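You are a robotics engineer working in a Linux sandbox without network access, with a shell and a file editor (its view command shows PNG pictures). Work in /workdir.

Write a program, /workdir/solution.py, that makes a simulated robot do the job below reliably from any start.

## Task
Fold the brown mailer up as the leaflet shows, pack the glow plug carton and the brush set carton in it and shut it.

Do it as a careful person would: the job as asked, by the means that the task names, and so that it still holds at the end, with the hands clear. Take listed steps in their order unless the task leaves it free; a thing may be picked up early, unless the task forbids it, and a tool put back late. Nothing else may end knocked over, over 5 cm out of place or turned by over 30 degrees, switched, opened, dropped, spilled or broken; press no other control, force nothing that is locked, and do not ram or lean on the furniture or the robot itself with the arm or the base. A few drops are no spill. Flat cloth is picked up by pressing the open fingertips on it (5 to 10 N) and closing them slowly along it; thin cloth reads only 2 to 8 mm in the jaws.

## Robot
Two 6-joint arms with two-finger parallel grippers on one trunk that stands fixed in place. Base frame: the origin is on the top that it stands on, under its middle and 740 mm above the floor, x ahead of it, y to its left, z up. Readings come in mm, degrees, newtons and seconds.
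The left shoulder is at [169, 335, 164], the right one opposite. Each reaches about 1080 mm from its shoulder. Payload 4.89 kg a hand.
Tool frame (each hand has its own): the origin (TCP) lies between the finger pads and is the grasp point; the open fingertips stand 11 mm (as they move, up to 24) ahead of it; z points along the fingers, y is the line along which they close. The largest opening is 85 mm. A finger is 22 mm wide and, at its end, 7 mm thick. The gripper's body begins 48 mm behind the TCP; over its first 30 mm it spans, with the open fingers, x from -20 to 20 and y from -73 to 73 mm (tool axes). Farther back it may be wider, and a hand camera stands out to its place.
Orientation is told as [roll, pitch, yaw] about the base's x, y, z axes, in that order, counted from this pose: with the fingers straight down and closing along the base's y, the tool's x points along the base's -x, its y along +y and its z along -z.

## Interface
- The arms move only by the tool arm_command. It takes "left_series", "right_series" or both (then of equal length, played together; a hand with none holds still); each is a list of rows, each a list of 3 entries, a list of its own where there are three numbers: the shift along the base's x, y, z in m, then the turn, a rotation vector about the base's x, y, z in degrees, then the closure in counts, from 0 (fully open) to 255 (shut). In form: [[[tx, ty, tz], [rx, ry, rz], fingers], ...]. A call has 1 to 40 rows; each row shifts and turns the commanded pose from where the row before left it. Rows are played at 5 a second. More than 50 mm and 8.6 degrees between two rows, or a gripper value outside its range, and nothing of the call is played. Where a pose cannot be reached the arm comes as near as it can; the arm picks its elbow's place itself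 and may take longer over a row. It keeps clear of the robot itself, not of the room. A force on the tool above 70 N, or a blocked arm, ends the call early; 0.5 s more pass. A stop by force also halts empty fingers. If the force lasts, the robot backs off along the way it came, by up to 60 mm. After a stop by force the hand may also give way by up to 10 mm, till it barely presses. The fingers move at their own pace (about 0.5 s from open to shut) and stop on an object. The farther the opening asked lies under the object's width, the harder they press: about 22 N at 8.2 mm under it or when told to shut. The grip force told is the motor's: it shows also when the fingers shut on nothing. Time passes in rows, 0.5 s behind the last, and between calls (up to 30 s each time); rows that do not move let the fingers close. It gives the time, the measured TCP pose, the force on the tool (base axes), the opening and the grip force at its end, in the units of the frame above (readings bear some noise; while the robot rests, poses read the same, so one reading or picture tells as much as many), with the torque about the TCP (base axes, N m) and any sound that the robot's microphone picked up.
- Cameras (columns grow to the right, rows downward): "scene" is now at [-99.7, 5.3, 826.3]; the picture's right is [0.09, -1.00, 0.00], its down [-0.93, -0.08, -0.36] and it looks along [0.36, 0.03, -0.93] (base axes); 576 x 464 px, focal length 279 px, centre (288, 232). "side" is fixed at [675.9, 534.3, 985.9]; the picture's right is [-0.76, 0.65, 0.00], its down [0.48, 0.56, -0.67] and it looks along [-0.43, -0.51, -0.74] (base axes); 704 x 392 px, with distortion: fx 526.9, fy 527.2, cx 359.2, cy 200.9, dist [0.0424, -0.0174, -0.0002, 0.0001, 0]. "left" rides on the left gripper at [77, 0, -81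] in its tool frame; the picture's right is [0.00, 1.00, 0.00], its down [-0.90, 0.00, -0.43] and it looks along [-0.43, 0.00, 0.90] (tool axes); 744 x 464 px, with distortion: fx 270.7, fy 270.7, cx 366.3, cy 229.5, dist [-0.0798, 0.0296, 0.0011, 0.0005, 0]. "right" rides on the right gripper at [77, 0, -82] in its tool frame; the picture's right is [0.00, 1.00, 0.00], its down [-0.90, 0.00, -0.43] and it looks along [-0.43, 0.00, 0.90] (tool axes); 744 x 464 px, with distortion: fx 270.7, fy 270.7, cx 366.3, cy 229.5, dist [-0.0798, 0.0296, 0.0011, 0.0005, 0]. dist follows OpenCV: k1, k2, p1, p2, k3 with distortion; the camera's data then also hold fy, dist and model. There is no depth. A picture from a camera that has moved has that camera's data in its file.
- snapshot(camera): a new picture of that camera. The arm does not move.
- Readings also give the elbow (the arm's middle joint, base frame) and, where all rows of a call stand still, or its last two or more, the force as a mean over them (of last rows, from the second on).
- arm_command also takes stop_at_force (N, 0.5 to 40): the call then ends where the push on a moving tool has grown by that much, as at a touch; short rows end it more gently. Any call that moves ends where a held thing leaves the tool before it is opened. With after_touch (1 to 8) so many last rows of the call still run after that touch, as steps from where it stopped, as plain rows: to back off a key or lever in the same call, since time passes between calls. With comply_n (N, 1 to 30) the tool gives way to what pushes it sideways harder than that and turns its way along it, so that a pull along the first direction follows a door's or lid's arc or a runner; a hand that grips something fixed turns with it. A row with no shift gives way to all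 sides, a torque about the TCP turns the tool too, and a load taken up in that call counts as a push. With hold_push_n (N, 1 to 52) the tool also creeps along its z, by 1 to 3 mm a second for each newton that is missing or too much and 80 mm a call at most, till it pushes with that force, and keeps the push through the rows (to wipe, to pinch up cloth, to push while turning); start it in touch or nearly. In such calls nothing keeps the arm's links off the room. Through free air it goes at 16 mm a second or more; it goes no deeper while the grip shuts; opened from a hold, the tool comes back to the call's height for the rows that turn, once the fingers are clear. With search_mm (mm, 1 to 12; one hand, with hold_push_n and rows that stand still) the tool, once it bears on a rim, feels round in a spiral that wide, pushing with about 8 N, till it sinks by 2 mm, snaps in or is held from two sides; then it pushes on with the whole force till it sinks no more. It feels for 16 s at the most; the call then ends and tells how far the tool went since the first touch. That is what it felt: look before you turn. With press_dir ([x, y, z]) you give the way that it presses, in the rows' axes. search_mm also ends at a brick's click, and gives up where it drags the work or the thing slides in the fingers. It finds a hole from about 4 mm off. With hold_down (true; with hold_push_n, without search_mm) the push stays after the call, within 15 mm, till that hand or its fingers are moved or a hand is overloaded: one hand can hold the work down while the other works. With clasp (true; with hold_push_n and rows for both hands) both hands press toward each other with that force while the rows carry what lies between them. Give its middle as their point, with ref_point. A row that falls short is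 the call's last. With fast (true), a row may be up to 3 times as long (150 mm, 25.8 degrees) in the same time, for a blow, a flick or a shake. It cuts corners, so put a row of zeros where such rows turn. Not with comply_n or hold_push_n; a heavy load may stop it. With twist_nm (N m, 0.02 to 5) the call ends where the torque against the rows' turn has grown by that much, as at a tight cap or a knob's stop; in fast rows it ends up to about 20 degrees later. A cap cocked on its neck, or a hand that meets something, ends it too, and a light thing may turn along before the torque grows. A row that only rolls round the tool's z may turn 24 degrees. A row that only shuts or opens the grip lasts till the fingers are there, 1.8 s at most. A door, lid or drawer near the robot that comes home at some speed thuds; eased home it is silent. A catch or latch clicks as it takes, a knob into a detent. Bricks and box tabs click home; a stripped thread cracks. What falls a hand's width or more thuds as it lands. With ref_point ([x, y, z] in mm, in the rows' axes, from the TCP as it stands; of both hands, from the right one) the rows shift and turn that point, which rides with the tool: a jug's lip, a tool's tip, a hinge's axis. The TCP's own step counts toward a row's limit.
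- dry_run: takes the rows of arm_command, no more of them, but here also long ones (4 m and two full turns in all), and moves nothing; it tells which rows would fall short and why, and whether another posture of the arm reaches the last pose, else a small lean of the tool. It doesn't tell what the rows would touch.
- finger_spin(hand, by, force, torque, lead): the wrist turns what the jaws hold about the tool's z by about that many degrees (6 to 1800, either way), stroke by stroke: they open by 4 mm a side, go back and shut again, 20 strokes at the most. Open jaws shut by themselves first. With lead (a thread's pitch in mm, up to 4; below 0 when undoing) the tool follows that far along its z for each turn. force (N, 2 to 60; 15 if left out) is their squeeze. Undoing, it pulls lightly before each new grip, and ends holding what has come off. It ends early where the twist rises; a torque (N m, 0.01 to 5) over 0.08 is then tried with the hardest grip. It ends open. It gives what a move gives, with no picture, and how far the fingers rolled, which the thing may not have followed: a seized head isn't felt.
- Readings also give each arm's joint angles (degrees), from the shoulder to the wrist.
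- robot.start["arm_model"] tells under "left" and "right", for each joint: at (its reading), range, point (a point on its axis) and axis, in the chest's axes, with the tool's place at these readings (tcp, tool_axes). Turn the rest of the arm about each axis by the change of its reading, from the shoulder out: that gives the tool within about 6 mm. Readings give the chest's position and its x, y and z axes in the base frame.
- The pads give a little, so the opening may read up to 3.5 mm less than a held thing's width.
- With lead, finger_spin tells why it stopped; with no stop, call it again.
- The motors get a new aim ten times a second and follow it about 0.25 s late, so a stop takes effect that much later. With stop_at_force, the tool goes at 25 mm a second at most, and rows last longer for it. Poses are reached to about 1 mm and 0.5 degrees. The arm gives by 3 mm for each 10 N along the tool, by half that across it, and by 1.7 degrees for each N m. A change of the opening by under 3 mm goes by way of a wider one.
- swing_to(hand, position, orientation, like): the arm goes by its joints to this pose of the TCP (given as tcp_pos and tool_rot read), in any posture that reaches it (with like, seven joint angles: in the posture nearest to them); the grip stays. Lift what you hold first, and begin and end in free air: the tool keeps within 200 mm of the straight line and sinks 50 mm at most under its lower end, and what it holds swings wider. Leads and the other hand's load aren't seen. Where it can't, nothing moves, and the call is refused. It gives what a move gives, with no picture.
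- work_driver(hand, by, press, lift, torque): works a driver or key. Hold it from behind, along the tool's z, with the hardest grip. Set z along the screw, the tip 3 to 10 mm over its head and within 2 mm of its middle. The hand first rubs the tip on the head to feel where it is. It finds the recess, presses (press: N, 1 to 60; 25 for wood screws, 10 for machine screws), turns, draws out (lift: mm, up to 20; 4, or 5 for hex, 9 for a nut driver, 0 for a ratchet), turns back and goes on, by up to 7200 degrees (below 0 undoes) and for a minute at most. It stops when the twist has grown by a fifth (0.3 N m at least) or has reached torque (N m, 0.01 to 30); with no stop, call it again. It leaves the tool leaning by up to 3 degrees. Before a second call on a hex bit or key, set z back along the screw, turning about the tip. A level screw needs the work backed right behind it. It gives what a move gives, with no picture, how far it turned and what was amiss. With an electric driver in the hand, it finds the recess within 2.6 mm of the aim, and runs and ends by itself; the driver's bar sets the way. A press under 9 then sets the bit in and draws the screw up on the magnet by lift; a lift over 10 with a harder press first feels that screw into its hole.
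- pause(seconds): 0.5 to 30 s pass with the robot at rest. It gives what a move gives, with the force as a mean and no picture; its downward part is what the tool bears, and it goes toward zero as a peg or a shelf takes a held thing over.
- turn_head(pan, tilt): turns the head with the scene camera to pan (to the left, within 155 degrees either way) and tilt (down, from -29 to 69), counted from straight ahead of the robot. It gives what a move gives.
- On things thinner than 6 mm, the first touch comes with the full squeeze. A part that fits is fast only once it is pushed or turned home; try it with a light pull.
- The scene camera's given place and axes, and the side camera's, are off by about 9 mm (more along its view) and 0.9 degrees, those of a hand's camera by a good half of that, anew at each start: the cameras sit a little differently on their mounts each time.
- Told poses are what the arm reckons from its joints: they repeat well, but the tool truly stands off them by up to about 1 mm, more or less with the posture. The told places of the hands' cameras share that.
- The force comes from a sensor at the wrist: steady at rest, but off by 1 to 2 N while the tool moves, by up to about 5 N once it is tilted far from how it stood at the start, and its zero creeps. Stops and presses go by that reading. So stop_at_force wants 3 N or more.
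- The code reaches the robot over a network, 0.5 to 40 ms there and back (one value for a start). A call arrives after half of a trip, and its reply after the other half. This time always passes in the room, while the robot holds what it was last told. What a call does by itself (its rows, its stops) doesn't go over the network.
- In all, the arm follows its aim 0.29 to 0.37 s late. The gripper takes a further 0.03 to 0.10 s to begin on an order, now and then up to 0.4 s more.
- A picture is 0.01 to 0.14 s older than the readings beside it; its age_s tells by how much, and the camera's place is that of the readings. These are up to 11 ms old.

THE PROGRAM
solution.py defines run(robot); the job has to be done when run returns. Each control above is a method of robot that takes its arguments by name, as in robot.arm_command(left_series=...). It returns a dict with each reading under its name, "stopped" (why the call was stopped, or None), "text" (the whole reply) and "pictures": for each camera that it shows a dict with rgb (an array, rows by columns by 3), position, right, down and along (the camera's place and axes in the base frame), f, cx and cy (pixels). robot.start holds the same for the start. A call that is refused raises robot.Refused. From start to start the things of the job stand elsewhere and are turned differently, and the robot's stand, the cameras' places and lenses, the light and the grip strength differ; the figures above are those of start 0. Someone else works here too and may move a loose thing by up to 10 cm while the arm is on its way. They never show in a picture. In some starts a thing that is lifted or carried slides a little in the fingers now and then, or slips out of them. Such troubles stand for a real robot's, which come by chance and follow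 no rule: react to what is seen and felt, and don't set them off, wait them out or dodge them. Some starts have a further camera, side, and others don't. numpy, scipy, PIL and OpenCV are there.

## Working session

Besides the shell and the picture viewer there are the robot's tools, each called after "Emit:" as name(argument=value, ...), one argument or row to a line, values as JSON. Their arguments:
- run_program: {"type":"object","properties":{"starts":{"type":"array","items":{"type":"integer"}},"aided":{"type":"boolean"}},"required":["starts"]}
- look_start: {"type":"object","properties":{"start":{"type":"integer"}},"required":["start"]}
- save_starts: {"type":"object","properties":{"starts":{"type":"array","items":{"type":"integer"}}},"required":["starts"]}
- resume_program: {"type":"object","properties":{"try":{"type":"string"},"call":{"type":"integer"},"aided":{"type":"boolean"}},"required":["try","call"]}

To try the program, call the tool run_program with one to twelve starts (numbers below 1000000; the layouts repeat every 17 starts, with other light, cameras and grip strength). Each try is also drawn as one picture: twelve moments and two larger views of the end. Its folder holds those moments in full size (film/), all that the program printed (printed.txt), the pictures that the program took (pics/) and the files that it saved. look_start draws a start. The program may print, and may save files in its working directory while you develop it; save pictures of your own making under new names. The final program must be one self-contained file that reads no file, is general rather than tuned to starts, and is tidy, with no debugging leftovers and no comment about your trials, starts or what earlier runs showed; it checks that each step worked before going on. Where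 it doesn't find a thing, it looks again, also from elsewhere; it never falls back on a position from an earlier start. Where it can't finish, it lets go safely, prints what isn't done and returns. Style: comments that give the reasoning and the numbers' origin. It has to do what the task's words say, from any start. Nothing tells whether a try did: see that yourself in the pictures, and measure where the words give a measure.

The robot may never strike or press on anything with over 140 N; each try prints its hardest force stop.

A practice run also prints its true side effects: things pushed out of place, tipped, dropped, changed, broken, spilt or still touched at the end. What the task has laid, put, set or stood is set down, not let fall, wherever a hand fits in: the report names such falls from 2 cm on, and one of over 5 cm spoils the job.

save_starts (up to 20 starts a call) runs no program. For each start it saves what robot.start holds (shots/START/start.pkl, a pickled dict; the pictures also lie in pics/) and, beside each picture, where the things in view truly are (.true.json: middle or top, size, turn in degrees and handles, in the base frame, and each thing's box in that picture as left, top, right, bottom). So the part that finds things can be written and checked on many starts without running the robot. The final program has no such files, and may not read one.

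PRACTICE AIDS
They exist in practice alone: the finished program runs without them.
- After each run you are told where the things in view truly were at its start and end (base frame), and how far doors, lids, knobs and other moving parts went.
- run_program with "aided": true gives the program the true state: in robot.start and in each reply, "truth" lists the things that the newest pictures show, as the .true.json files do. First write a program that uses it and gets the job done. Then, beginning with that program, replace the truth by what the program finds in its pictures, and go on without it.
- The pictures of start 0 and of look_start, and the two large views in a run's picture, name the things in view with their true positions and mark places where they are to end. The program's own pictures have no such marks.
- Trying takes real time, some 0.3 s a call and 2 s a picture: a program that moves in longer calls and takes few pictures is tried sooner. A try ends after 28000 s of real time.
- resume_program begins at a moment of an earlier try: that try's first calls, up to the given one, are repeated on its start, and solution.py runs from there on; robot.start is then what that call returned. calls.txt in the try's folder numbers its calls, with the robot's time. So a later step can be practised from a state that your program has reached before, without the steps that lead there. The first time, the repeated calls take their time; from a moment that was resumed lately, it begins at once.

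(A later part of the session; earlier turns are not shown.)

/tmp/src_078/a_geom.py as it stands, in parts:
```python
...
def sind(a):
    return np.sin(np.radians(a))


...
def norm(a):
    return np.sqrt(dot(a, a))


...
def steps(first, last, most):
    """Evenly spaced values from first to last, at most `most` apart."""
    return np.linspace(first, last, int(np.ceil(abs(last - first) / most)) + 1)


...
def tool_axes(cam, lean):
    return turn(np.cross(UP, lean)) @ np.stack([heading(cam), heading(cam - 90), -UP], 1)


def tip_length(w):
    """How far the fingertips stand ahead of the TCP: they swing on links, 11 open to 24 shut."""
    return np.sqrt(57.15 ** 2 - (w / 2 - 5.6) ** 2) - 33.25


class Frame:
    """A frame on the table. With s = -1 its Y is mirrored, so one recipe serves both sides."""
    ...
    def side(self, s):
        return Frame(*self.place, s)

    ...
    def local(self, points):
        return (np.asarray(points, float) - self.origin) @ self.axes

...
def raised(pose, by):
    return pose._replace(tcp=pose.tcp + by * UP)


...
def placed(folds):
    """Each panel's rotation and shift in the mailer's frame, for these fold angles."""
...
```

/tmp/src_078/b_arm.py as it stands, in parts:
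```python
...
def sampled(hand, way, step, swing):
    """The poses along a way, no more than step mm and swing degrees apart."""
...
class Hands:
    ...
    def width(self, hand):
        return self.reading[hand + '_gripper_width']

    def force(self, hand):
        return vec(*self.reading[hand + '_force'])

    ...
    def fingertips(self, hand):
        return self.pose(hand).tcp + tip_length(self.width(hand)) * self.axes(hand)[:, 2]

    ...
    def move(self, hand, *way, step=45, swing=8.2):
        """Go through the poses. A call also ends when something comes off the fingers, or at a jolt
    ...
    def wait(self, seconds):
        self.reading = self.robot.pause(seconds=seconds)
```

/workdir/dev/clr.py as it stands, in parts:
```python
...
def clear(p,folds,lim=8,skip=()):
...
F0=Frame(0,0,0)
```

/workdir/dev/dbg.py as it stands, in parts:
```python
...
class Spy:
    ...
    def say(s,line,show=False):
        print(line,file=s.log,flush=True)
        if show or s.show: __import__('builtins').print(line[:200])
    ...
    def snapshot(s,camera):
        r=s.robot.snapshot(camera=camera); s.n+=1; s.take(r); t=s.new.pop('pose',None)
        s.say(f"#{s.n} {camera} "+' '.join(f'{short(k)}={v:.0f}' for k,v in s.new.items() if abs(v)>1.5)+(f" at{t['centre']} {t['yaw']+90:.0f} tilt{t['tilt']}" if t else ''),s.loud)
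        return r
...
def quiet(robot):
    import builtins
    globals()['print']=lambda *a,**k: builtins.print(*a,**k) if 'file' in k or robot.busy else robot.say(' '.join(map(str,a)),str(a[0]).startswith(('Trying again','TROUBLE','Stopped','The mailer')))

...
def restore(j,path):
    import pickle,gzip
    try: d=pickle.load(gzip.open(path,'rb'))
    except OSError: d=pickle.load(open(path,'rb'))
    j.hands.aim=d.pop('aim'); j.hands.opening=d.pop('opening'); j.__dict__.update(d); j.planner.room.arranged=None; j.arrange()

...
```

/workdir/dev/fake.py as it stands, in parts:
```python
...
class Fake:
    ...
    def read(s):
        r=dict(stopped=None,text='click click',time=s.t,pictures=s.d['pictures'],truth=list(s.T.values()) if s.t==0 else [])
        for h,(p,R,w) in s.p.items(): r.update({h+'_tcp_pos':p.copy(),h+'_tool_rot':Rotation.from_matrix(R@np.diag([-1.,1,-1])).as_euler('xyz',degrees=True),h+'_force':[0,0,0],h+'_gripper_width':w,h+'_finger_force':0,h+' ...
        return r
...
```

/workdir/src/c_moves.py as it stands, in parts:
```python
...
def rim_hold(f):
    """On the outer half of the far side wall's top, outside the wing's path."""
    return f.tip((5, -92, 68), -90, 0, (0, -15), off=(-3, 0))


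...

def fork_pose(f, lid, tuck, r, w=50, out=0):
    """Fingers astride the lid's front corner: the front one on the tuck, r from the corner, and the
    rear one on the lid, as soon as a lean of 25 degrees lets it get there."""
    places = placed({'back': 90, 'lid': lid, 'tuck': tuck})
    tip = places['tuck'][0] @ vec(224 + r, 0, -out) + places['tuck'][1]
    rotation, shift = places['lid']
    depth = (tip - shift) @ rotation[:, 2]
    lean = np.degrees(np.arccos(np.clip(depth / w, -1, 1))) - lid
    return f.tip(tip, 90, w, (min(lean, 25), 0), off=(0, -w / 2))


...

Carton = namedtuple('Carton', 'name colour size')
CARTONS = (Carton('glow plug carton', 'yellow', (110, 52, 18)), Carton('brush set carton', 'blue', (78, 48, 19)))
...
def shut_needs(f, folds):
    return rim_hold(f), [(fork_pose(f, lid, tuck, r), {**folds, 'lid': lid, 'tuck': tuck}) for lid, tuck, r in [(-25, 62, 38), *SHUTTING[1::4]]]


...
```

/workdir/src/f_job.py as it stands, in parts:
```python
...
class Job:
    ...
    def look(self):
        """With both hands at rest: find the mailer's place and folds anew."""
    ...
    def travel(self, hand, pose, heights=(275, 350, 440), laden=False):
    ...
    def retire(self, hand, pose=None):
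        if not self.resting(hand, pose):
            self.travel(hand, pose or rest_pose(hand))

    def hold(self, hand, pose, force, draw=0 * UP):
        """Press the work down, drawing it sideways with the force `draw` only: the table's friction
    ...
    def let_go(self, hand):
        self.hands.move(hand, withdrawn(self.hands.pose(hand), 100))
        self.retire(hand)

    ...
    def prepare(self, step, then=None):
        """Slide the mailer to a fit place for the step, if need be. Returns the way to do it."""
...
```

View /workdir/runs/079_start1/film.png

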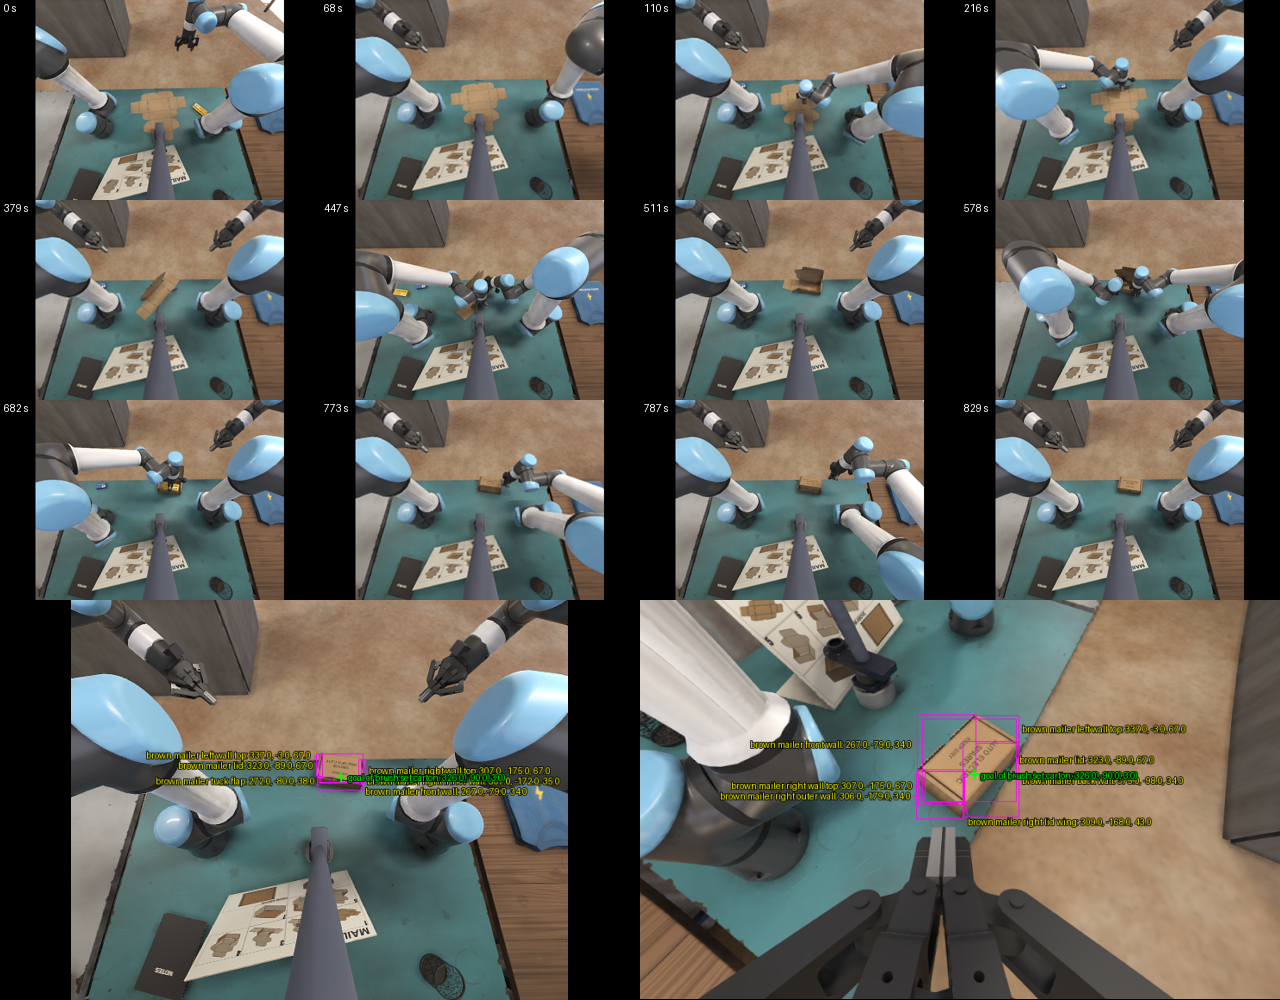

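```bash
cd /workdir; cat /tmp/ed.py; python3 - <<'E'
import sys; sys.path.insert(0,'/tmp')
from ed import sub
import re
p='src/c_moves.py'; s=open(p).read()
a=s.index('def fork_pose'); b=s.index("Carton = namedtuple")
s=s[:a]+'''def fork_pose(f, lid, tuck, r, w):
    """Fingers astride the lid's front corner: the front one on the tuck, r from the corner, and the
    rear one on the lid, as soon as a lean of 25 degrees lets it get there."""
    places = placed({'back': 90, 'lid': lid, 'tuck': tuck})
    tip = places['tuck'][0] @ vec(224 + r, 0, 0) + places['tuck'][1]
    lean = np.degrees(np.arccos(r * sind(tuck) / w)) - lid
    return f.tip(tip, 90, w, (min(lean, 25), 0), off=(0, -w / 2))


def stroke_pose(f, lid):
    """The rear finger strokes the lid towards its front edge as it sinks; the front one passes outside the box."""
    rotation, shift = placed({'back': 90, 'lid': lid})['lid']
    return f.tip(rotation @ vec(np.interp(lid, (68, 76, 94), (175, 186, 200)), 0, 0) + shift, 90, 48, (-8, 0), off=(0, 24))


# Lid angle, tuck angle, r and opening on the way to shut. The tuck's end passes the front wall's top at a
# lid angle of 58 and clears it by 10 mm. The fingers close as the tuck bends, so that the rear one is only
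# ever dragged outwards.
SHUTTING = np.array([(-15, 72, 38, 72), (5, 80, 38, 72), (25, 88, 38, 72), (34, 94, 38, 68), (42, 100, 38, 63),
                     (47, 107, 37, 58), (51, 112, 37, 53), (56, 116, 35, 48), (62, 114, 30, 48), (68, 108, 25, 48)])


def shutting_way(f, folds):
    """From wherever the lid rests, till the tuck meets the floor at a lid angle of 93."""
    lid = min(folds['lid'], 80)
    way = [stroke_pose(f, a) for a in steps(max(lid, 72), 94, 3)]
    if lid < 64:
        r, w = (np.interp(lid, SHUTTING[:, 0], SHUTTING[:, i]) for i in (2, 3))
        way = [fork_pose(f, *corner) for corner in ((lid, folds['tuck'], r, w), *SHUTTING[SHUTTING[:, 0] > lid + 4])] + way
    return [raised(way[0], 60), raised(way[0], 10), *way]


'''+s[b:]
s=s.replace("""    return rim_hold(f), [(fork_pose(f, lid, tuck, r), {**folds, 'lid': lid, 'tuck': tuck}) for lid, tuck, r in [(-25, 62, 38), *SHUTTING[1::4]]]""",
"""    poses = [(fork_pose(f, *corner), {**folds, 'lid': corner[0], 'tuck': corner[1]}) for corner in [(-25, 62, 38, 72), *SHUTTING[1::3]]]
    return rim_hold(f), poses + [(stroke_pose(f, 94), {**folds, 'lid': 90, 'tuck': 90})]""")
open(p,'w').write(s)
E
cat > /tmp/t.py <<'E'
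import sys; sys.path.insert(0,'/workdir/dev')
from clr import *
f=F0
B={'back':90,'front':90,**{(n,s):90 for n in ('outer','top','inner','wing','front ear','back ear') for s in (1,-1)}}
for c in SHUTTING:
    p=fork_pose(f,*c); R=tool_axes(p.cam,p.lean); t=p.tcp+tip_length(p.w)*R[:,2]
    print(c,p.lean,t-p.w/2*R[:,1],t+p.w/2*R[:,1],clear(p,{**B,'lid':c[0],'tuck':c[1]},5))
for a in steps(72,94,3):
    p=stroke_pose(f,a); R=tool_axes(p.cam,p.lean); t=p.tcp+tip_length(p.w)*R[:,2]
    print(a,t-p.w/2*R[:,1],t+p.w/2*R[:,1],clear(p,{**B,'lid':a,'tuck':np.interp(a,(68,90),(101,90))},5))
print(len(sampled('left',shutting_way(Frame(300,0,0),{'lid':-25,'tuck':63}),10,8.2)))
E
python3 /tmp/t.py
```

```text
import sys
def sub(f,a,b,n=1):
    p=f if f[0]=='/' else '/workdir/src/'+f; s=open(p).read()
    assert s.count(a)>=1,(f,a[:60],'missing')
    assert n==0 or s.count(a)==n,(f,a[:60],s.count(a))
    open(p,'w').write(s.replace(a,b))
[-15  72  38  72] [25.  0.  0.] [ 50.1   0.  189.9] [115.4   0.  159.4] pad-tuck:-1
[ 5 80 38 72] [25.  0.  0.] [  7.1   0.  175.9] [ 72.4   0.  145.5] pad-tuck:0
[25 88 38 72] [25.  0.  0.] [-25.9   0.  148.2] [ 39.3   0.  117.8] pad-tuck:0
[34 94 38 68] [22.1  0.   0. ] [-35.6   0.  131.3] [ 27.4   0.  105.7] pad-lid:-1 pad-tuck:0
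[ 42 100  38  63] [11.6  0.   0. ] [-40.8   0.  115.5] [ 20.9   0.  102.9] pad-lid:-1 pad-tuck:0
[ 47 107  37  58] [5.4 0.  0. ] [-40.4   0.  105.5] [ 17.4   0.  100. ] pad-lid:-1 pad-tuck:0
[ 51 112  37  53] [-1.3  0.   0. ] [-39.9   0.   97.6] [13.1  0.  98.9] pad-lid:-1 pad-tuck:0
[ 56 116  35  48] [-6.9  0.   0. ] [-39.4   0.   90.8] [ 8.2  0.  96.6] pad-lid:-1 pad-tuck:0
[ 62 114  30  48] [-6.8  0.   0. ] [-42.3   0.   86. ] [ 5.4  0.  91.7] pad-lid:-1 pad-tuck:0
[ 68 108  25  48] [-7.7  0.   0. ] [-46.6   0.   81. ] [ 1.   0.  87.4] pad-lid:-1 pad-tuck:0
72.0 [-51.6   0.   80.3] [-4.   0.  86.9] pad-lid:0 pad-tuck:1
74.75 [-56.1   0.   78.4] [-8.6  0.  85.1] pad-lid:0
77.5 [-59.8   0.   76. ] [-12.2   0.   82.7] pad-lid:0
80.25 [-62.6   0.   73.2] [-15.    0.   79.9] pad-lid:0
83.0 [-65.3   0.   70.1] [-17.7   0.   76.8] pad-lid:0
85.75 [-67.8   0.   66.8] [-20.3   0.   73.5] pad-lid:0
88.5 [-70.2   0.   63.3] [-22.7   0.   70. ] pad-lid:0
91.25 [-72.4   0.   59.6] [-24.9   0.   66.3] pad-lid:0
94.0 [-74.4   0.   55.7] [-26.9   0.   62.3] pad-lid:0
37
```

```bash
cd /workdir; cat > solution.py <<'E'
import sys; sys.path.insert(0,'/workdir/dev')
from dbg import *
def run(robot):
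    robot=Spy(robot); quiet(robot); j=Job(robot); hands=j.hands
    restore(j,'/workdir/runs/075_start0/state_packed.pkl')
    def st(tag):
        robot.snapshot(camera='scene'); robot.say(tag+' '+' '.join(f'{k[0]}={robot.new.get(k,np.nan):.1f}' for k in ('back','lid','tuck','front'))+f' F{hands.force(hand)@f.axes} tip{robot.f.side(1).local(hands.fingertips(hand))} w{hands.width(hand)}',True)
    try:
        hand,f,_=j.prepare(Step(shut_needs,None))
        j.hold(OTHER[hand],rim_hold(f),22)
        way=shutting_way(f,j.folds)
        j.travel(hand,way[0]); hands.move(hand,*way[1:],step=10); st('end'); robot.snapshot(camera=OTHER[hand])
        hands.wait(6); st('dwell')
        hands.move(hand,raised(hands.aim[hand],45),step=8); st('up'); robot.snapshot(camera=OTHER[hand])
        j.folds.update(back=89, lid=90, tuck=90)
        j.retire(hand); j.let_go(OTHER[hand]); robot.chatty=True; j.look()
        hands.wait(30); st('later')
    except Trouble as e: print('TROUBLE',e)
E
```

```text
(no output)
```

Emit:
resume_program(
  try="075_start0",
  call=443,
  aided=true,
)

```text
start 0: the program ran to its end; ended at 847 s after 32 calls; force stops 0; side effects: glow plug carton was let fall 2 cm into its place; picture: runs/081_start0/film.png
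truly, at the start (base frame, mm): brown mailer middle [277.0, 49.0, 2.0], turned 80.0 degrees; glow plug carton middle [171.0, -321.0, 9.0], turned -67.0 degrees; brown mailer inside top [273.0, 49.0, 3.0], turned 80.0 degrees; brush set carton middle [103.0, 297.0, 10.0], turned 42.0 degrees; brown mailer left front ear middle [340.0, -76.0, 2.0], turned to -0.0 degrees (shut 90.0, open 0.0); brown mailer front wall middle [362.0, 33.0, 2.0], turned to 0.0 degrees (shut 90.0, open 0.0); brown mailer left outer wall middle [254.0, -73.0, 2.0], turned to -0.0 degrees (shut 90.0, open 0.0)
truly, at the end (base frame, mm): brown mailer middle [243.0, -102.0, 2.0], turned -117.0 degrees; glow plug carton middle [321.0, 558.0, 9.0], turned 55.0 degrees; brown mailer inside top [247.0, -104.0, 3.0], turned -117.0 degrees; brush set carton middle [248.0, -100.0, 13.0], turned 62.0 degrees; brown mailer lid middle [272.0, -117.0, 115.0], turned to 21.2 degrees (shut 90.0, open 0.0); brown mailer tuck flap middle [230.0, -95.0, 172.0], turned to 50.9 degrees (shut 90.0, open 0.0); brown mailer right lid wing middle [215.0, -178.0, 106.0], turned to 86.9 degrees (shut 90.0, open 0.0); brown mailer right wall top middle [203.0, -180.0, 67.0], turned to 88.2 degrees (shut 90.0, open 0.0); brown mailer right back ear middle [229.0, -193.0, 32.0], turned to 89.5 degrees (shut 90.0, open 0.0); brown mailer back wall middle [291.0, -126.0, 34.0], turned to 91.2 degrees (shut 90.0, open 0.0); brown mailer left lid wing middle [290.0, -34.0, 106.0], turned to 85.0 degrees (shut 90.0, open 0.0); brown mailer right outer wall middle [201.0, -183.0, 34.0], turned to 89.6 degrees (shut 90.0, open 0.0); brown mailer right inner wall middle [205.0, -176.0, 35.0], turned to 91.2 degrees (shut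 90.0, open 0.0); brown mailer left wall top middle [284.0, -24.0, 67.0], turned to 87.7 degrees (shut 90.0, open 0.0); brown mailer left inner wall middle [282.0, -27.0, 35.0], turned to 91.7 degrees (shut 90.0, open 0.0); brown mailer left outer wall middle [285.0, -21.0, 34.0], turned to 89.6 degrees (shut 90.0, open 0.0)
truly, parts that move: brown mailer left front ear turns from 90 (shut) to 0 (open) degrees: -0 at the start, -0 to -0 on the way, -0 at the end; brown mailer front wall turns from 90 (shut) to 0 (open) degrees: 0 at the start, 0 to 90.4 on the way, 90.4 at the end; brown mailer left outer wall turns from 90 (shut) to 0 (open) degrees: -0 at the start, -0 to 90.3 on the way, 89.6 at the end; brown mailer tuck flap turns from 90 (shut) to 0 (open) degrees: 63.4 at the start, 50.6 to 63.4 on the way, 50.9 at the end; brown mailer right lid wing turns from 90 (shut) to 0 (open) degrees: 86.6 at the start, 86.6 to 88.2 on the way, 86.9 at the end; brown mailer lid turns from 90 (shut) to 0 (open) degrees: -23.9 at the start, -23.9 to 47.6 on the way, 21.2 at the end; brown mailer left lid wing turns from 90 (shut) to 0 (open) degrees: 84.9 at the start, 84.9 to 88.7 on the way, 85 at the end; brown mailer right wall top turns from 90 (shut) to 0 (open) degrees: 88.2 at the start, 88.2 to 88.2 on the way, 88.2 at the end
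end b=91.2 l=47.6 t=61.7 f=90.4 F[33.4  3.5 37.9] tip[-26.8   2.1  87.7] w87.6
dwell b=91.2 l=47.6 t=61.7 f=90.4 F[30.1  2.8 37.7] tip[-26.7   2.5  88. ] w88.0
up b=91.2 l=37.0 t=51.1 f=90.4 F[ 8.8 -1.3  1.2] tip[-24.2   1.8 112.4] w78.8
#30 look front=90 back=90 lid=23 tuck=48 fe+=80 be+=78 w+=59/85 o+=89 t+=86 i+=90 fe-=84 be-=84/90 w-=88 o-=89 t-=81/88 i-=90 at[ 241. -101.  -28.] err[-2.3 -0.5] -0.8
later b=91.2 l=21.2 t=50.9 f=nan F[ 0.4  0.7 -1.3] tip[ 231.8 -108.4  320.3] w0.0
```

```bash
cd /workdir; ls runs/081_start0/pics; cut -c1-200 runs/081_start0/log.txt | sed -n 10,30p; cat dev/m.py
```

```text
496_right.json
496_right.png
499_scene.json
499_scene.png
500_right.json
500_right.png
510_scene.json
510_scene.png
511_left.json
511_left.png
513_scene.json
513_scene.png
515_scene.json
515_scene.png
516_left.json
516_left.png
524_scene.json
524_scene.png
525_left.json
525_left.png
526_right.json
526_right.png
528_scene.json
528_scene.png
#9 778s l5 tip[ 9.4 96.4 66.3] F[-1.8  0.2 19.7] w0.0 oF[ 1.2 -0.6 -1.8] el125 j7 -75 
#10 780s l4 tip[ 9.5 96.1 66. ] F[-0.1  0.6 21.7] w0.0 oF[ 1.6 -0.2 -1.6] el125 j7 -75 
#11 dry_run ok
#12 784s r18 tip[108.6   1.4 237.2] F[ 0.7 -0.2 -0.3] w72.4 oF[ 0.3  0.1 22. ] el106 j7 -58 
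#13 792s r37 tip[-36.8   4.7  87.7] F[33.3 -3.8 37.9] w87.6 oF[-9.3  2.6 24. ] el138 j7 -14 
#14 scene w+=89 t+=88 tuck=62 lid=48 o+=90 i+=92 front=90 w-=88 t-=88 back=91 i-=91 o-=90 at[257.0, -105.0, 2.0] -25 tilt0
end b=91.2 l=47.6 t=61.7 f=90.4 F[33.4  3.5 37.9] tip[-26.8   2.1  87.7] w87.6
#15 left w+=89 t+=88 tuck=62 lid=48 o+=90 i+=92 front=90 w-=88 t-=88 back=91 i-=91 o-=90 at[257.0, -105.0, 2.0] -25 tilt0
#16 pause {'seconds': 6}
#17 scene w+=89 t+=88 tuck=62 lid=48 o+=90 i+=92 front=90 w-=88 t-=88 back=91 i-=91 o-=90 at[256.0, -105.0, 2.0] -25 tilt0
dwell b=91.2 l=47.6 t=61.7 f=90.4 F[30.1  2.8 37.7] tip[-26.7   2.5  88. ] w88.0
#18 801s r6 tip[-35.4   0.2 112.4] F[8.7 1.6 1.2] w78.8 oF[-8.7  2.  22. ] el136 j7 -18 
#19 scene tuck=51 w+=88 t+=88 lid=37 o+=90 i+=92 w-=88 front=90 t-=88 back=91 i-=91 o-=90 at[245.0, -102.0, 2.0] -26 tilt0
up b=91.2 l=37.0 t=51.1 f=90.4 F[ 8.8 -1.3  1.2] tip[-24.2   1.8 112.4] w78.8
#20 left tuck=51 w+=88 t+=88 lid=37 o+=90 i+=92 w-=88 front=90 t-=88 back=91 i-=91 o-=90 at[245.0, -102.0, 2.0] -26 tilt0
#21 dry_run ok
#22 802s r23 tip[-25.9   1.3 187.5] F[-0.9 -0.1 -0.4] w48.4 oF[0.7 0.8 2. ] el127 j7 -19 stopped in row 4 (right hand): the held thing left the tool
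#23 803s l1 tip[23.4 98.7 65.1] F[-1.2  0.3 22.4] w0.0 oF[-0.7  0.1  0.2] el125 j7 -75 
#24 808s r22 tip[ 228.3 -113.3  320.5] F[ 2.   0.4 -0.8] w0.0 oF[-1.5  0.7 22.7] el99 j7 24 
#25 809s l3 tip[ 21.3 125.8 160.2] F[0.3 0.6 0. ] w0.0 oF[ 0.7  0.1 -1.4] el119 j7 -78 
#26 dry_run ok
"""montage of pictures: m.py out crop(x0,y0,x1,y1) scale cols files..."""
import sys,numpy as np
from PIL import Image,ImageDraw
crop=tuple(map(int,sys.argv[1].split(','))); sc=float(sys.argv[2]); cols=int(sys.argv[3]); ims=[]
for f in sys.argv[4:]:
    im=Image.open(f).convert('RGB').crop(crop); im=im.resize((int(im.width*sc),int(im.height*sc)),Image.LANCZOS); ImageDraw.Draw(im).text((3,3),f.split('/')[-1],fill=(255,255,0)); ims.append(np.array(im))
while len(ims)%cols: ims.append(ims[0]*0)
Image.fromarray(np.vstack([np.hstack(ims[i:i+cols]) for i in range(0,len(ims),cols)])).save('/workdir/pics/t.png')
```

View /workdir/runs/081_start0/film.png

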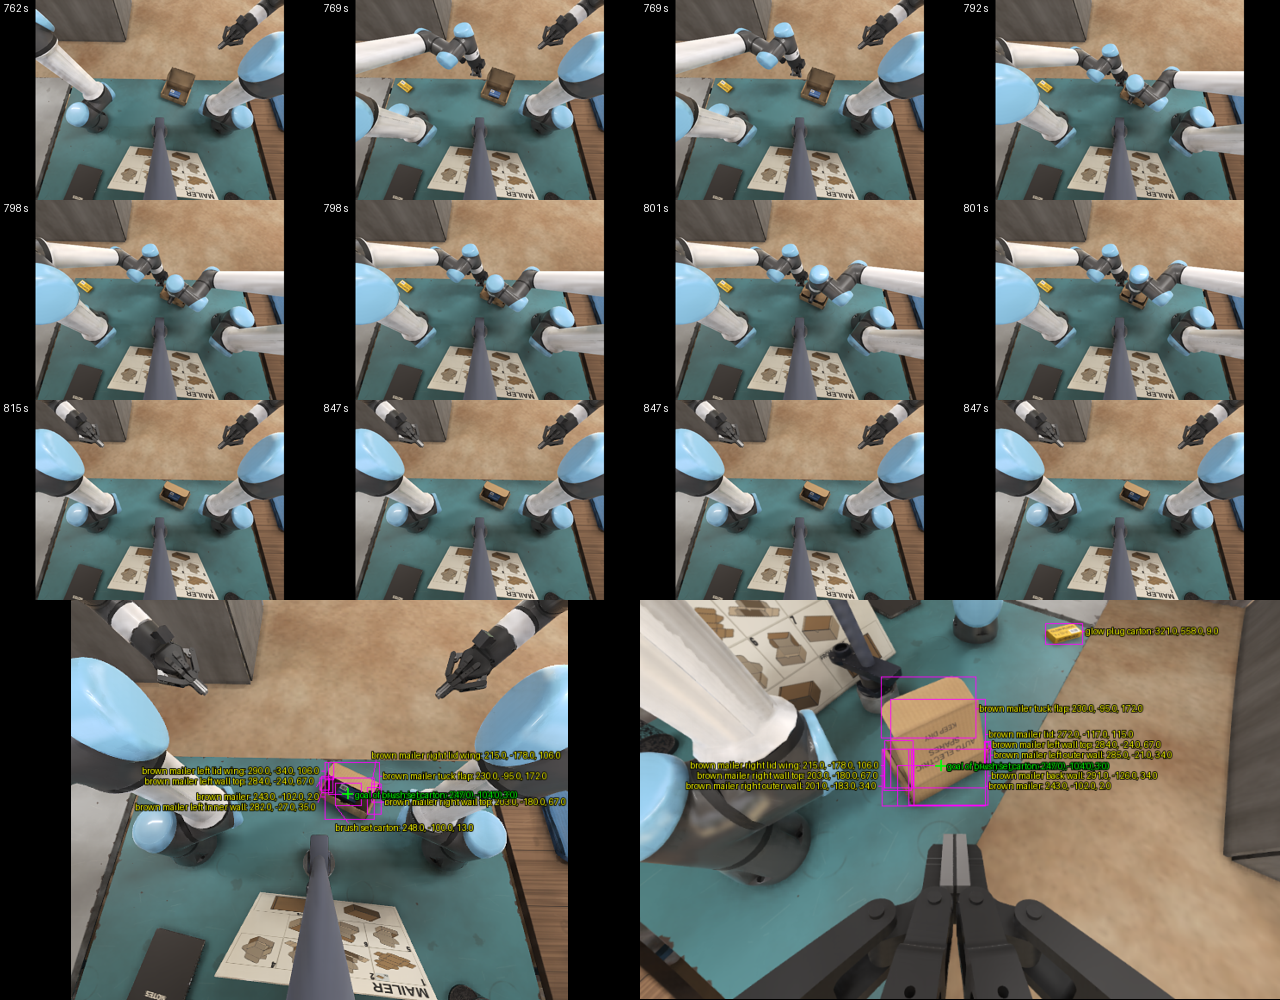

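```bash
cd /workdir; tail -75 runs/075_start0/log.txt | cut -c1-200 | grep -v dry_run; tail -30 runs/075_start0/solution.py; python3 dev/m.py 150,0,650,330 1.3 2 runs/081_start0/pics/511_left.png runs/081_start0/pics/516_left.png
```

```text
#137 look front=90 back=86 lid=-23 tuck=63 fe+=81/90 be+=89 w+=53/86 o+=89 t+=89 i+=90 fe-=84/90 be-=90 w-=86 o-=89 t-=85/88 i-=90 at[ 266. -108.  -22.] err[-2.4 -0.6] -0.8
#137 saved open
grasp glow plug carton [348.2 532.5  32.8] left [ 410. -320.  335.] (180, 0) 25.0
#139 696s l10 tip[-155.2  626.2   58.2] F[0.7 0.3 1.3] w76.0 oF[ 0.5 -0.8 -1.8] el147 j7 -14 
#141 left tuck=64 w-=86 lid=-25 w+=86 t-=88 be-=90 back=87 o-=90 i-=91 fe-=90 t+=87 be+=90 front=90 at[268.0, -108.0, 2.0] -21 tilt0
hover [348.2 532.5  32.8] [339.6 550.1  60.7]
#143 699s l13 tip[-23.5 432.8 319.9] F[ 0.   1.9 -2.3] w0.0 oF[ 1.6 -0.7 -1.1] el99 j7 24 
#144 scene tuck=64 w-=86 lid=-25 w+=86 t-=88 be-=90 back=87 o-=90 i-=91 fe-=90 t+=87 be+=90 front=90 at[268.0, -108.0, 2.0] -21 tilt0
#145 left tuck=64 w-=86 lid=-25 w+=86 t-=88 be-=90 back=87 o-=90 i-=91 fe-=90 t+=87 be+=90 at[268.0, -108.0, 2.0] -21 tilt0
#146 right tuck=64 w-=86 lid=-25 w+=86 t-=88 be-=90 back=87 o-=90 i-=91 fe-=90 t+=87 be+=90 at[268.0, -108.0, 2.0] -21 tilt0
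grasp glow plug carton [328.1 518.8  68.8] left [ 410. -320.  335.] (0, 0) 22.5
#148 706s l25 tip[-168.   606.5   58.7] F[0.8 0.2 0.8] w76.4 oF[ 0.6 -0.6 -1.6] el150 j7 -159 
#150 left tuck=64 w-=86 lid=-25 w+=86 t-=88 be-=90 back=87 o-=90 i-=91 fe-=90 t+=87 be+=90 front=90 at[268.0, -108.0, 2.0] -21 tilt0
hover [328.1 518.8  68.8] [338.3 551.4  60.1]
#152 712s l28 tip[-23.4 432.6 319. ] F[ 0.3  1.9 -2.2] w0.0 oF[ 0.8 -0.2 -1.3] el99 j7 24 
#153 scene tuck=64 w-=86 lid=-25 w+=86 t-=88 be-=90 back=87 o-=90 i-=91 fe-=90 t+=87 be+=90 front=90 at[268.0, -108.0, 2.0] -21 tilt0
#154 left tuck=64 w-=86 lid=-25 w+=86 t-=88 be-=90 back=87 o-=90 i-=91 fe-=90 t+=87 be+=90 at[268.0, -108.0, 2.0] -21 tilt0
#155 right tuck=64 w-=86 lid=-25 w+=86 t-=88 be-=90 back=87 o-=90 i-=91 fe-=90 t+=87 be+=90 at[268.0, -108.0, 2.0] -21 tilt0
grasp glow plug carton [329.7 516.2  61.4] left [ 410. -320.  335.] (0, 0) 22.5
#157 719s l26 tip[-166.6  604.4   58.1] F[0.8 0.1 1.4] w75.6 oF[ 1.2 -0.3 -1.8] el150 j7 -166 
#159 left tuck=64 w-=86 lid=-25 w+=86 t-=88 be-=90 back=87 o-=90 i-=91 fe-=90 t+=87 be+=90 front=90 at[268.0, -108.0, 2.0] -21 tilt0
hover [329.7 516.2  61.4] [338.6 550.7  59.1]
#160 720s l1 tip[-170.   639.3   43. ] F[ 1.  -0.5  0.8] w75.6 oF[ 1.4 -0.3 -1.1] el149 j7 -172 
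#161 722s l6 tip[-169.9  639.8   13.5] F[ 0.3 -0.4  0.7] w75.6 oF[ 0.9 -0.7 -1.7] el151 j7 -171 
#162 724s l1 tip[-169.9  639.8    7.6] F[ 0.5 -0.2  0.7] w52.0 oF[ 0.6 -0.7 -1.5] el151 j7 -172 
#163 724s l1 tip[-170.5  638.9   52.2] F[ 1.3  0.6 -1. ] w52.0 oF[ 0.7 -0.4 -1.1] el148 j7 -172 
#165 730s l26 tip[-46.1   1.   96.9] F[ 0.4  0.6 -0.7] w52.0 oF[ 1.1 -0.3 -1.2] el111 j7 126 
#166 732s l6 tip[-0.7  0.5 51.9] F[ 0.8  0.3 -0.4] w52.0 oF[ 0.8 -0.3 -1.8] el109 j7 123 
#167 734s l9 tip[-0.8  0.1 21.9] F[0.3 0.9 3.3] w52.0 oF[ 0.4 -0.1 -1.6] el110 j7 123 stopped in row 9 (left hand): the force on the tool changed by as much as was asked; the commanded pose now lies o
touch True
#168 scene front=90 back=87 i+=92 i-=91 t+=87 o+=90 t-=88 o-=90 fe+=90 fe-=90 be+=90 be-=90 lid=-26 at[268.0, -108.0, 2.0] -21 tilt0
#169 735s l1 tip[-0.8  0.1 23.5] F[1.1 0.2 0.7] w59.6 oF[ 0.8  0.1 -1.3] el110 j7 123 
#170 737s l4 tip[-3.1  0.  98.5] F[ 1.  -0.1  0.4] w59.6 oF[ 0.8 -0.9 -1.1] el106 j7 124 
#171 left lid=-26 front=90 t-=88 t+=87 back=87 w-=86 w+=86 i-=91 i+=92 tuck=64 o-=90 o+=90 fe-=90 at[271.0, -109.0, 2.0] -22 tilt0
#173 741s l16 tip[-33.7 431.5 320.8] F[-0.2  1.  -1.7] w0.0 oF[ 0.9 -0.7 -1.2] el99 j7 24 
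#174 scene tuck=64 w-=86 lid=-26 w+=86 t-=88 be-=90 back=87 o-=90 i-=91 fe-=90 t+=87 be+=90 front=90 at[271.0, -109.0, 2.0] -22 tilt0
#175 left tuck=64 w-=86 lid=-26 w+=86 t-=88 be-=90 back=87 o-=90 i-=91 fe-=90 t+=87 be+=90 at[271.0, -109.0, 2.0] -22 tilt0
#176 right tuck=64 w-=86 lid=-26 w+=86 t-=88 be-=90 back=87 o-=90 i-=91 fe-=90 t+=87 be+=90 at[271.0, -109.0, 2.0] -22 tilt0
#176 look front=90 back=86 lid=-24 tuck=63 fe+=80/90 be+=81/90 w+=53/86 o+=89 t+=87 i+=90 fe-=84/90 be-=84/90 w-=86 o-=89 t-=85/88 i-=90 at[ 269. -109.  -23.] err[-2.  -0.7] -0.5
grasp brush set carton [ 337.9 -555.6  -69.1] right [410. 320. 335.] (180, 0) 25.0
#178 746s r10 tip[ 228.1 -388.4   57.4] F[ 0.3 -0.7  0.9] w71.6 oF[ 0.2  1.2 -2.1] el147 j7 17 
#180 right w-=86 be-=90 o-=90 t-=88 i-=91 fe-=90 lid=-26 tuck=64 back=87 w+=86 at[271.0, -109.0, 2.0] -22 tilt0
hover [ 337.9 -555.6  -69.1] [ 340.8 -552.2  -59.9]
#181 748s r2 tip[ 230.7 -384.7   41.8] F[-0.4  0.   0.3] w71.6 oF[-0.2  1.2 -2.5] el148 j7 9 
#182 749s r6 tip[ 229.8 -384.5   12.6] F[-0.1 -0.6  0.7] w71.6 oF[ 0.1  0.8 -2.3] el151 j7 9 
#183 751s r1 tip[ 230.  -384.4    7. ] F[-0.9 -0.6  3.3] w48.0 oF[-0.2  1.2 -2. ] el151 j7 9 
#184 752s r1 tip[ 230.2 -384.3   51.5] F[ 0.4 -0.  -1.1] w48.0 oF[ 0.   1.3 -2.1] el147 j7 9 
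#186 757s r25 tip[-47.8  -1.8  97. ] F[-0.4 -0.5 -0.5] w48.0 oF[ 0.8  1.5 -2. ] el135 j7 -26 
#187 759s r6 tip[-2.2 -1.7 51.9] F[-0.1 -1.2  0.1] w48.0 oF[ 0.6  1.5 -1.7] el138 j7 -32 
#188 761s r5 tip[-2.  -1.3 28.4] F[ 0.3 -0.2  0.5] w48.0 oF[ 0.2  1.4 -1.7] el140 j7 -32 stopped in row 5 (right hand): the force on the tool changed by as much as was asked; the commanded pose now li
touch True
#189 scene front=90 back=87 i-=91 i+=92 t-=88 t+=87 o-=90 fe-=90 o+=90 be-=90 fe+=90 be+=90 at[271.0, -109.0, 2.0] -22 tilt0
#190 762s r1 tip[-2.  -1.2 29.7] F[-0.6 -0.  -0.2] w55.2 oF[ 0.4  1.4 -1.8] el140 j7 -32 
#191 764s r4 tip[-2.  -1.5 98.4] F[ 0.1 -0.5  0. ] w55.2 oF[ 0.1  1.4 -1.6] el135 j7 -33 
#192 right lid=-26 front=90 t-=88 back=87 w-=86 t+=87 w+=86 tuck=64 i-=91 i+=92 o-=90 fe-=90 at[271.0, -109.0, 2.0] -22 tilt0
#194 769s r22 tip[ 193.6 -132.6  319.3] F[ 1.4 -0.4 -1.5] w0.0 oF[-0.2  1.4 -2.1] el99 j7 24 
#195 scene tuck=64 w-=86 lid=-26 w+=86 t-=88 be-=90 back=87 o-=90 i-=91 fe-=90 t+=87 be+=90 at[271.0, -109.0, 2.0] -22 tilt0
#196 left tuck=64 w-=86 lid=-26 w+=86 t-=88 be-=90 back=87 o-=90 i-=91 fe-=90 t+=87 be+=90 at[271.0, -109.0, 2.0] -22 tilt0
#197 right tuck=64 w-=86 lid=-26 w+=86 t-=88 be-=90 back=87 o-=90 i-=91 fe-=90 t+=87 be+=90 at[271.0, -109.0, 2.0] -22 tilt0
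#197 look front=90 back=86 lid=-24 tuck=63 fe+=80/90 be+=81/90 w+=53/86 o+=89 t+=86 i+=90 fe-=83/90 be-=84/90 w-=86 o-=89 t-=83/88 i-=90 at[ 269. -109.  -23.] err[-1.8 -0.6] -0.5
#197 saved packed
import sys; sys.path.insert(0,'/workdir/dev')
from dbg import *
def run(robot):
    robot=Spy(robot); quiet(robot); j=Job(robot)
    restore(j,'/workdir/runs/074_start0/state_walls.pkl')
    try:
        s=j.close_side((1,-1)); save(j,robot,'side1'); j.close_side((-s,)); save(j,robot,'side2')
        j.open_lid(); j.look(); save(j,robot,'open')
        for c in CARTONS: j.pack(c); j.look()
        save(j,robot,'packed')
    except Trouble as e: print('TROUBLE',e)
```

View /workdir/pics/t.png

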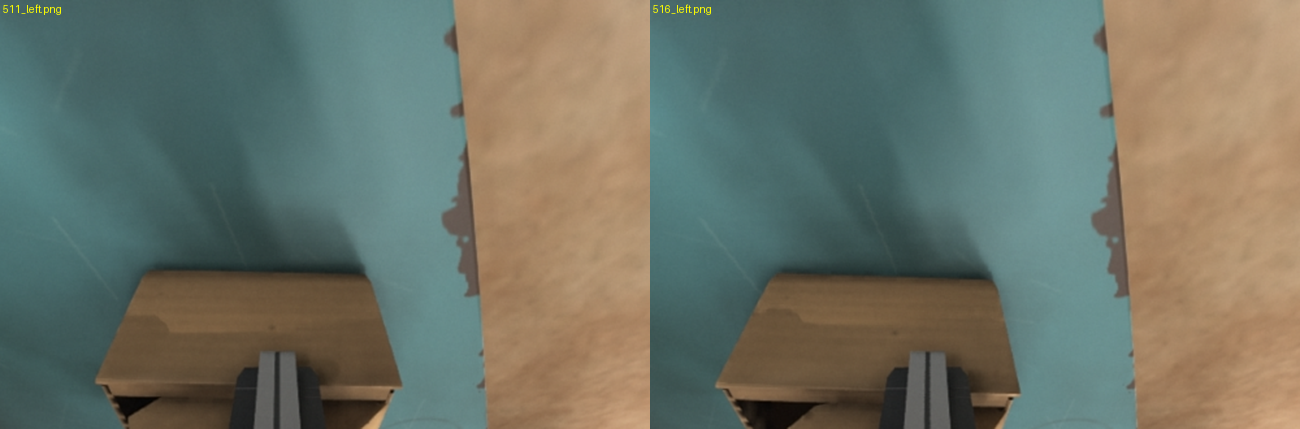

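```bash
cd /workdir; ls runs/075_start0/pics | grep png | tail -22 | tr '\n' ' '; tail -32 runs/075_start0/calls.txt | cut -c1-120; grep -n "" runs/075_start0/printed.txt | tail -5; python3 - <<'E'
import glob,subprocess
f=sorted(glob.glob('/workdir/runs/075_start0/pics/*.png'))[-12:]
subprocess.run(['python3','dev/m.py','0,0,744,464','0.55','3',*f])
E
```

```text
422_left.png 423_right.png 427_left.png 430_scene.png 431_left.png 432_right.png 436_left.png 439_scene.png 440_left.png 441_right.png 445_left.png 454_scene.png 457_left.png 460_scene.png 461_left.png 462_right.png 466_right.png 475_scene.png 478_right.png 481_scene.png 482_left.png 483_right.png 412 732.0 s arm_command
413 734.3 s arm_command
414 734.3 s snapshot
415 735.3 s arm_command
416 736.7 s arm_command
417 736.7 s snapshot
418 736.8 s dry_run
419 740.6 s arm_command
420 740.6 s snapshot
421 740.7 s snapshot
422 740.8 s snapshot
423 743.8 s dry_run
424 746.4 s arm_command
425 746.4 s dry_run
426 746.4 s snapshot
427 747.5 s arm_command
428 749.3 s arm_command
429 750.9 s arm_command
430 751.7 s arm_command
431 751.7 s dry_run
432 757.3 s arm_command
433 759.1 s arm_command
434 761.1 s arm_command
435 761.1 s snapshot
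436 762.1 s arm_command
437 763.5 s arm_command
438 763.5 s snapshot
439 763.6 s dry_run
440 768.6 s arm_command
441 768.6 s snapshot
442 768.7 s snapshot
443 768.7 s snapshot
2:#50 saved side1
3:#93 604s l5 tip[30.6 87.1 23.8] F[ 0.8  5.2 27.4] w9.6 oF[-0.5 -1.5 19.6] el135 j7 28 heard: click, click
4:#111 saved side2
5:#137 saved open
6:#197 saved packed
```

View /workdir/pics/t.png

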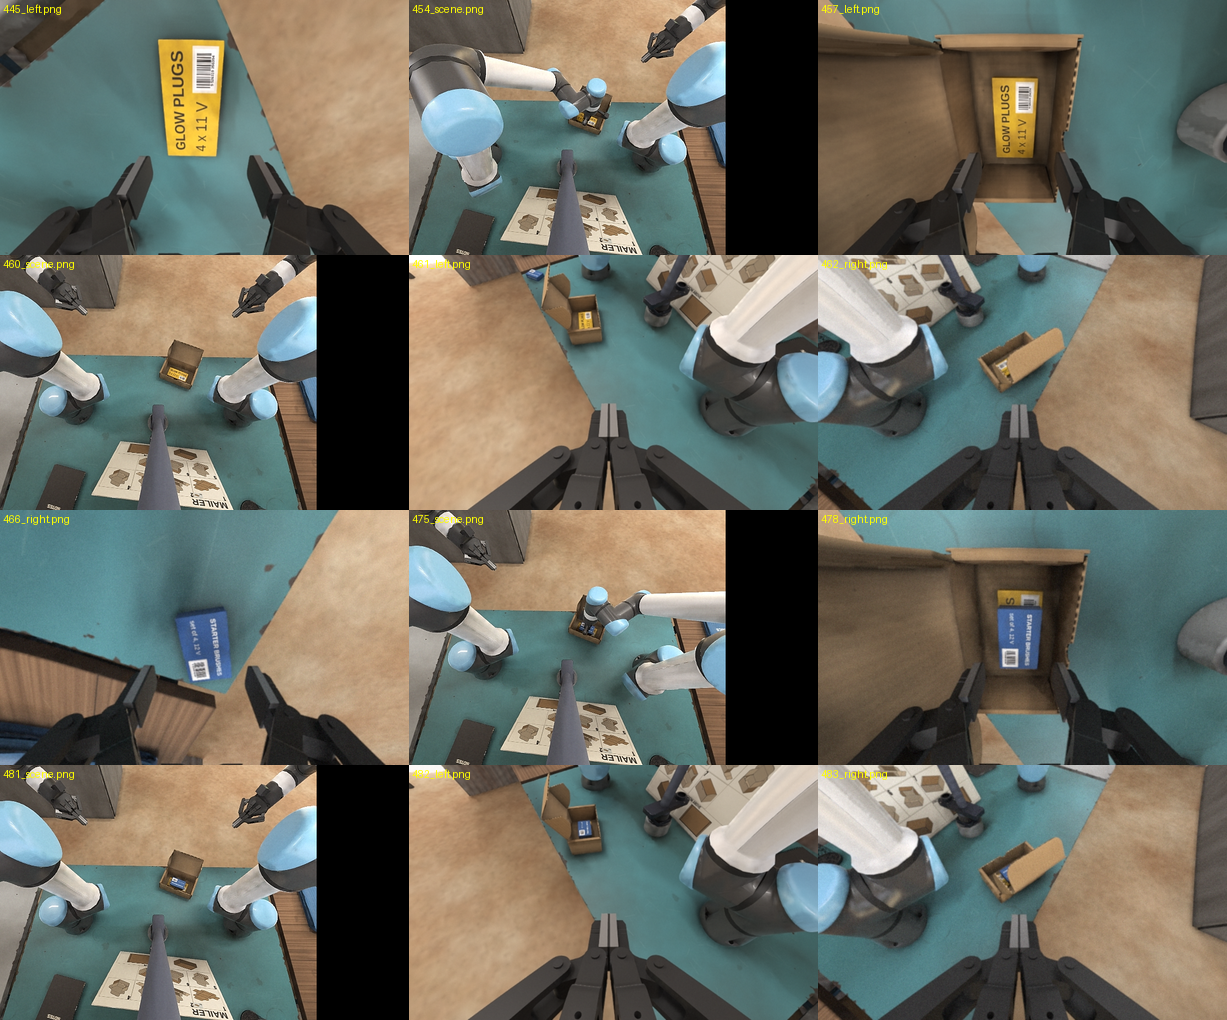

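```bash
cd /workdir; cat > solution.py <<'E'
import sys; sys.path.insert(0,'/workdir/dev')
from dbg import *
def run(robot):
    robot=Spy(robot); quiet(robot); j=Job(robot); hands=j.hands
    restore(j,'/workdir/runs/075_start0/state_packed.pkl')
    def st(tag):
        robot.snapshot(camera=hand); robot.say(tag+' '+' '.join(f'{k[0]}={robot.folds.get(k,np.nan):.1f}' for k in ('back','lid','tuck'))+f' w{robot.folds["wing",1]:.0f},{robot.folds["wing",-1]:.0f} F{hands.force(hand)@f.axes} tip{robot.f.side(1).local(hands.fingertips(hand))} w{hands.width(hand)}',True)
    try:
        hand,f,_=j.prepare(Step(shut_needs,None))
        j.hold(OTHER[hand],rim_hold(f),22)
        way=shutting_way(f,j.folds)
        j.travel(hand,way[0]); hands.move(hand,*way[1:3],step=10)
        for i,p in enumerate(way[3:]):
            hands.move(hand,p,step=10)
            if i<11 or i%2==0: st(str(i))
            if norm(hands.force(hand))>25: break
        hands.move(hand,raised(hands.aim[hand],45),step=8); st('up')
    except Trouble as e: print('TROUBLE',e)
E
```

```text
(no output)
```

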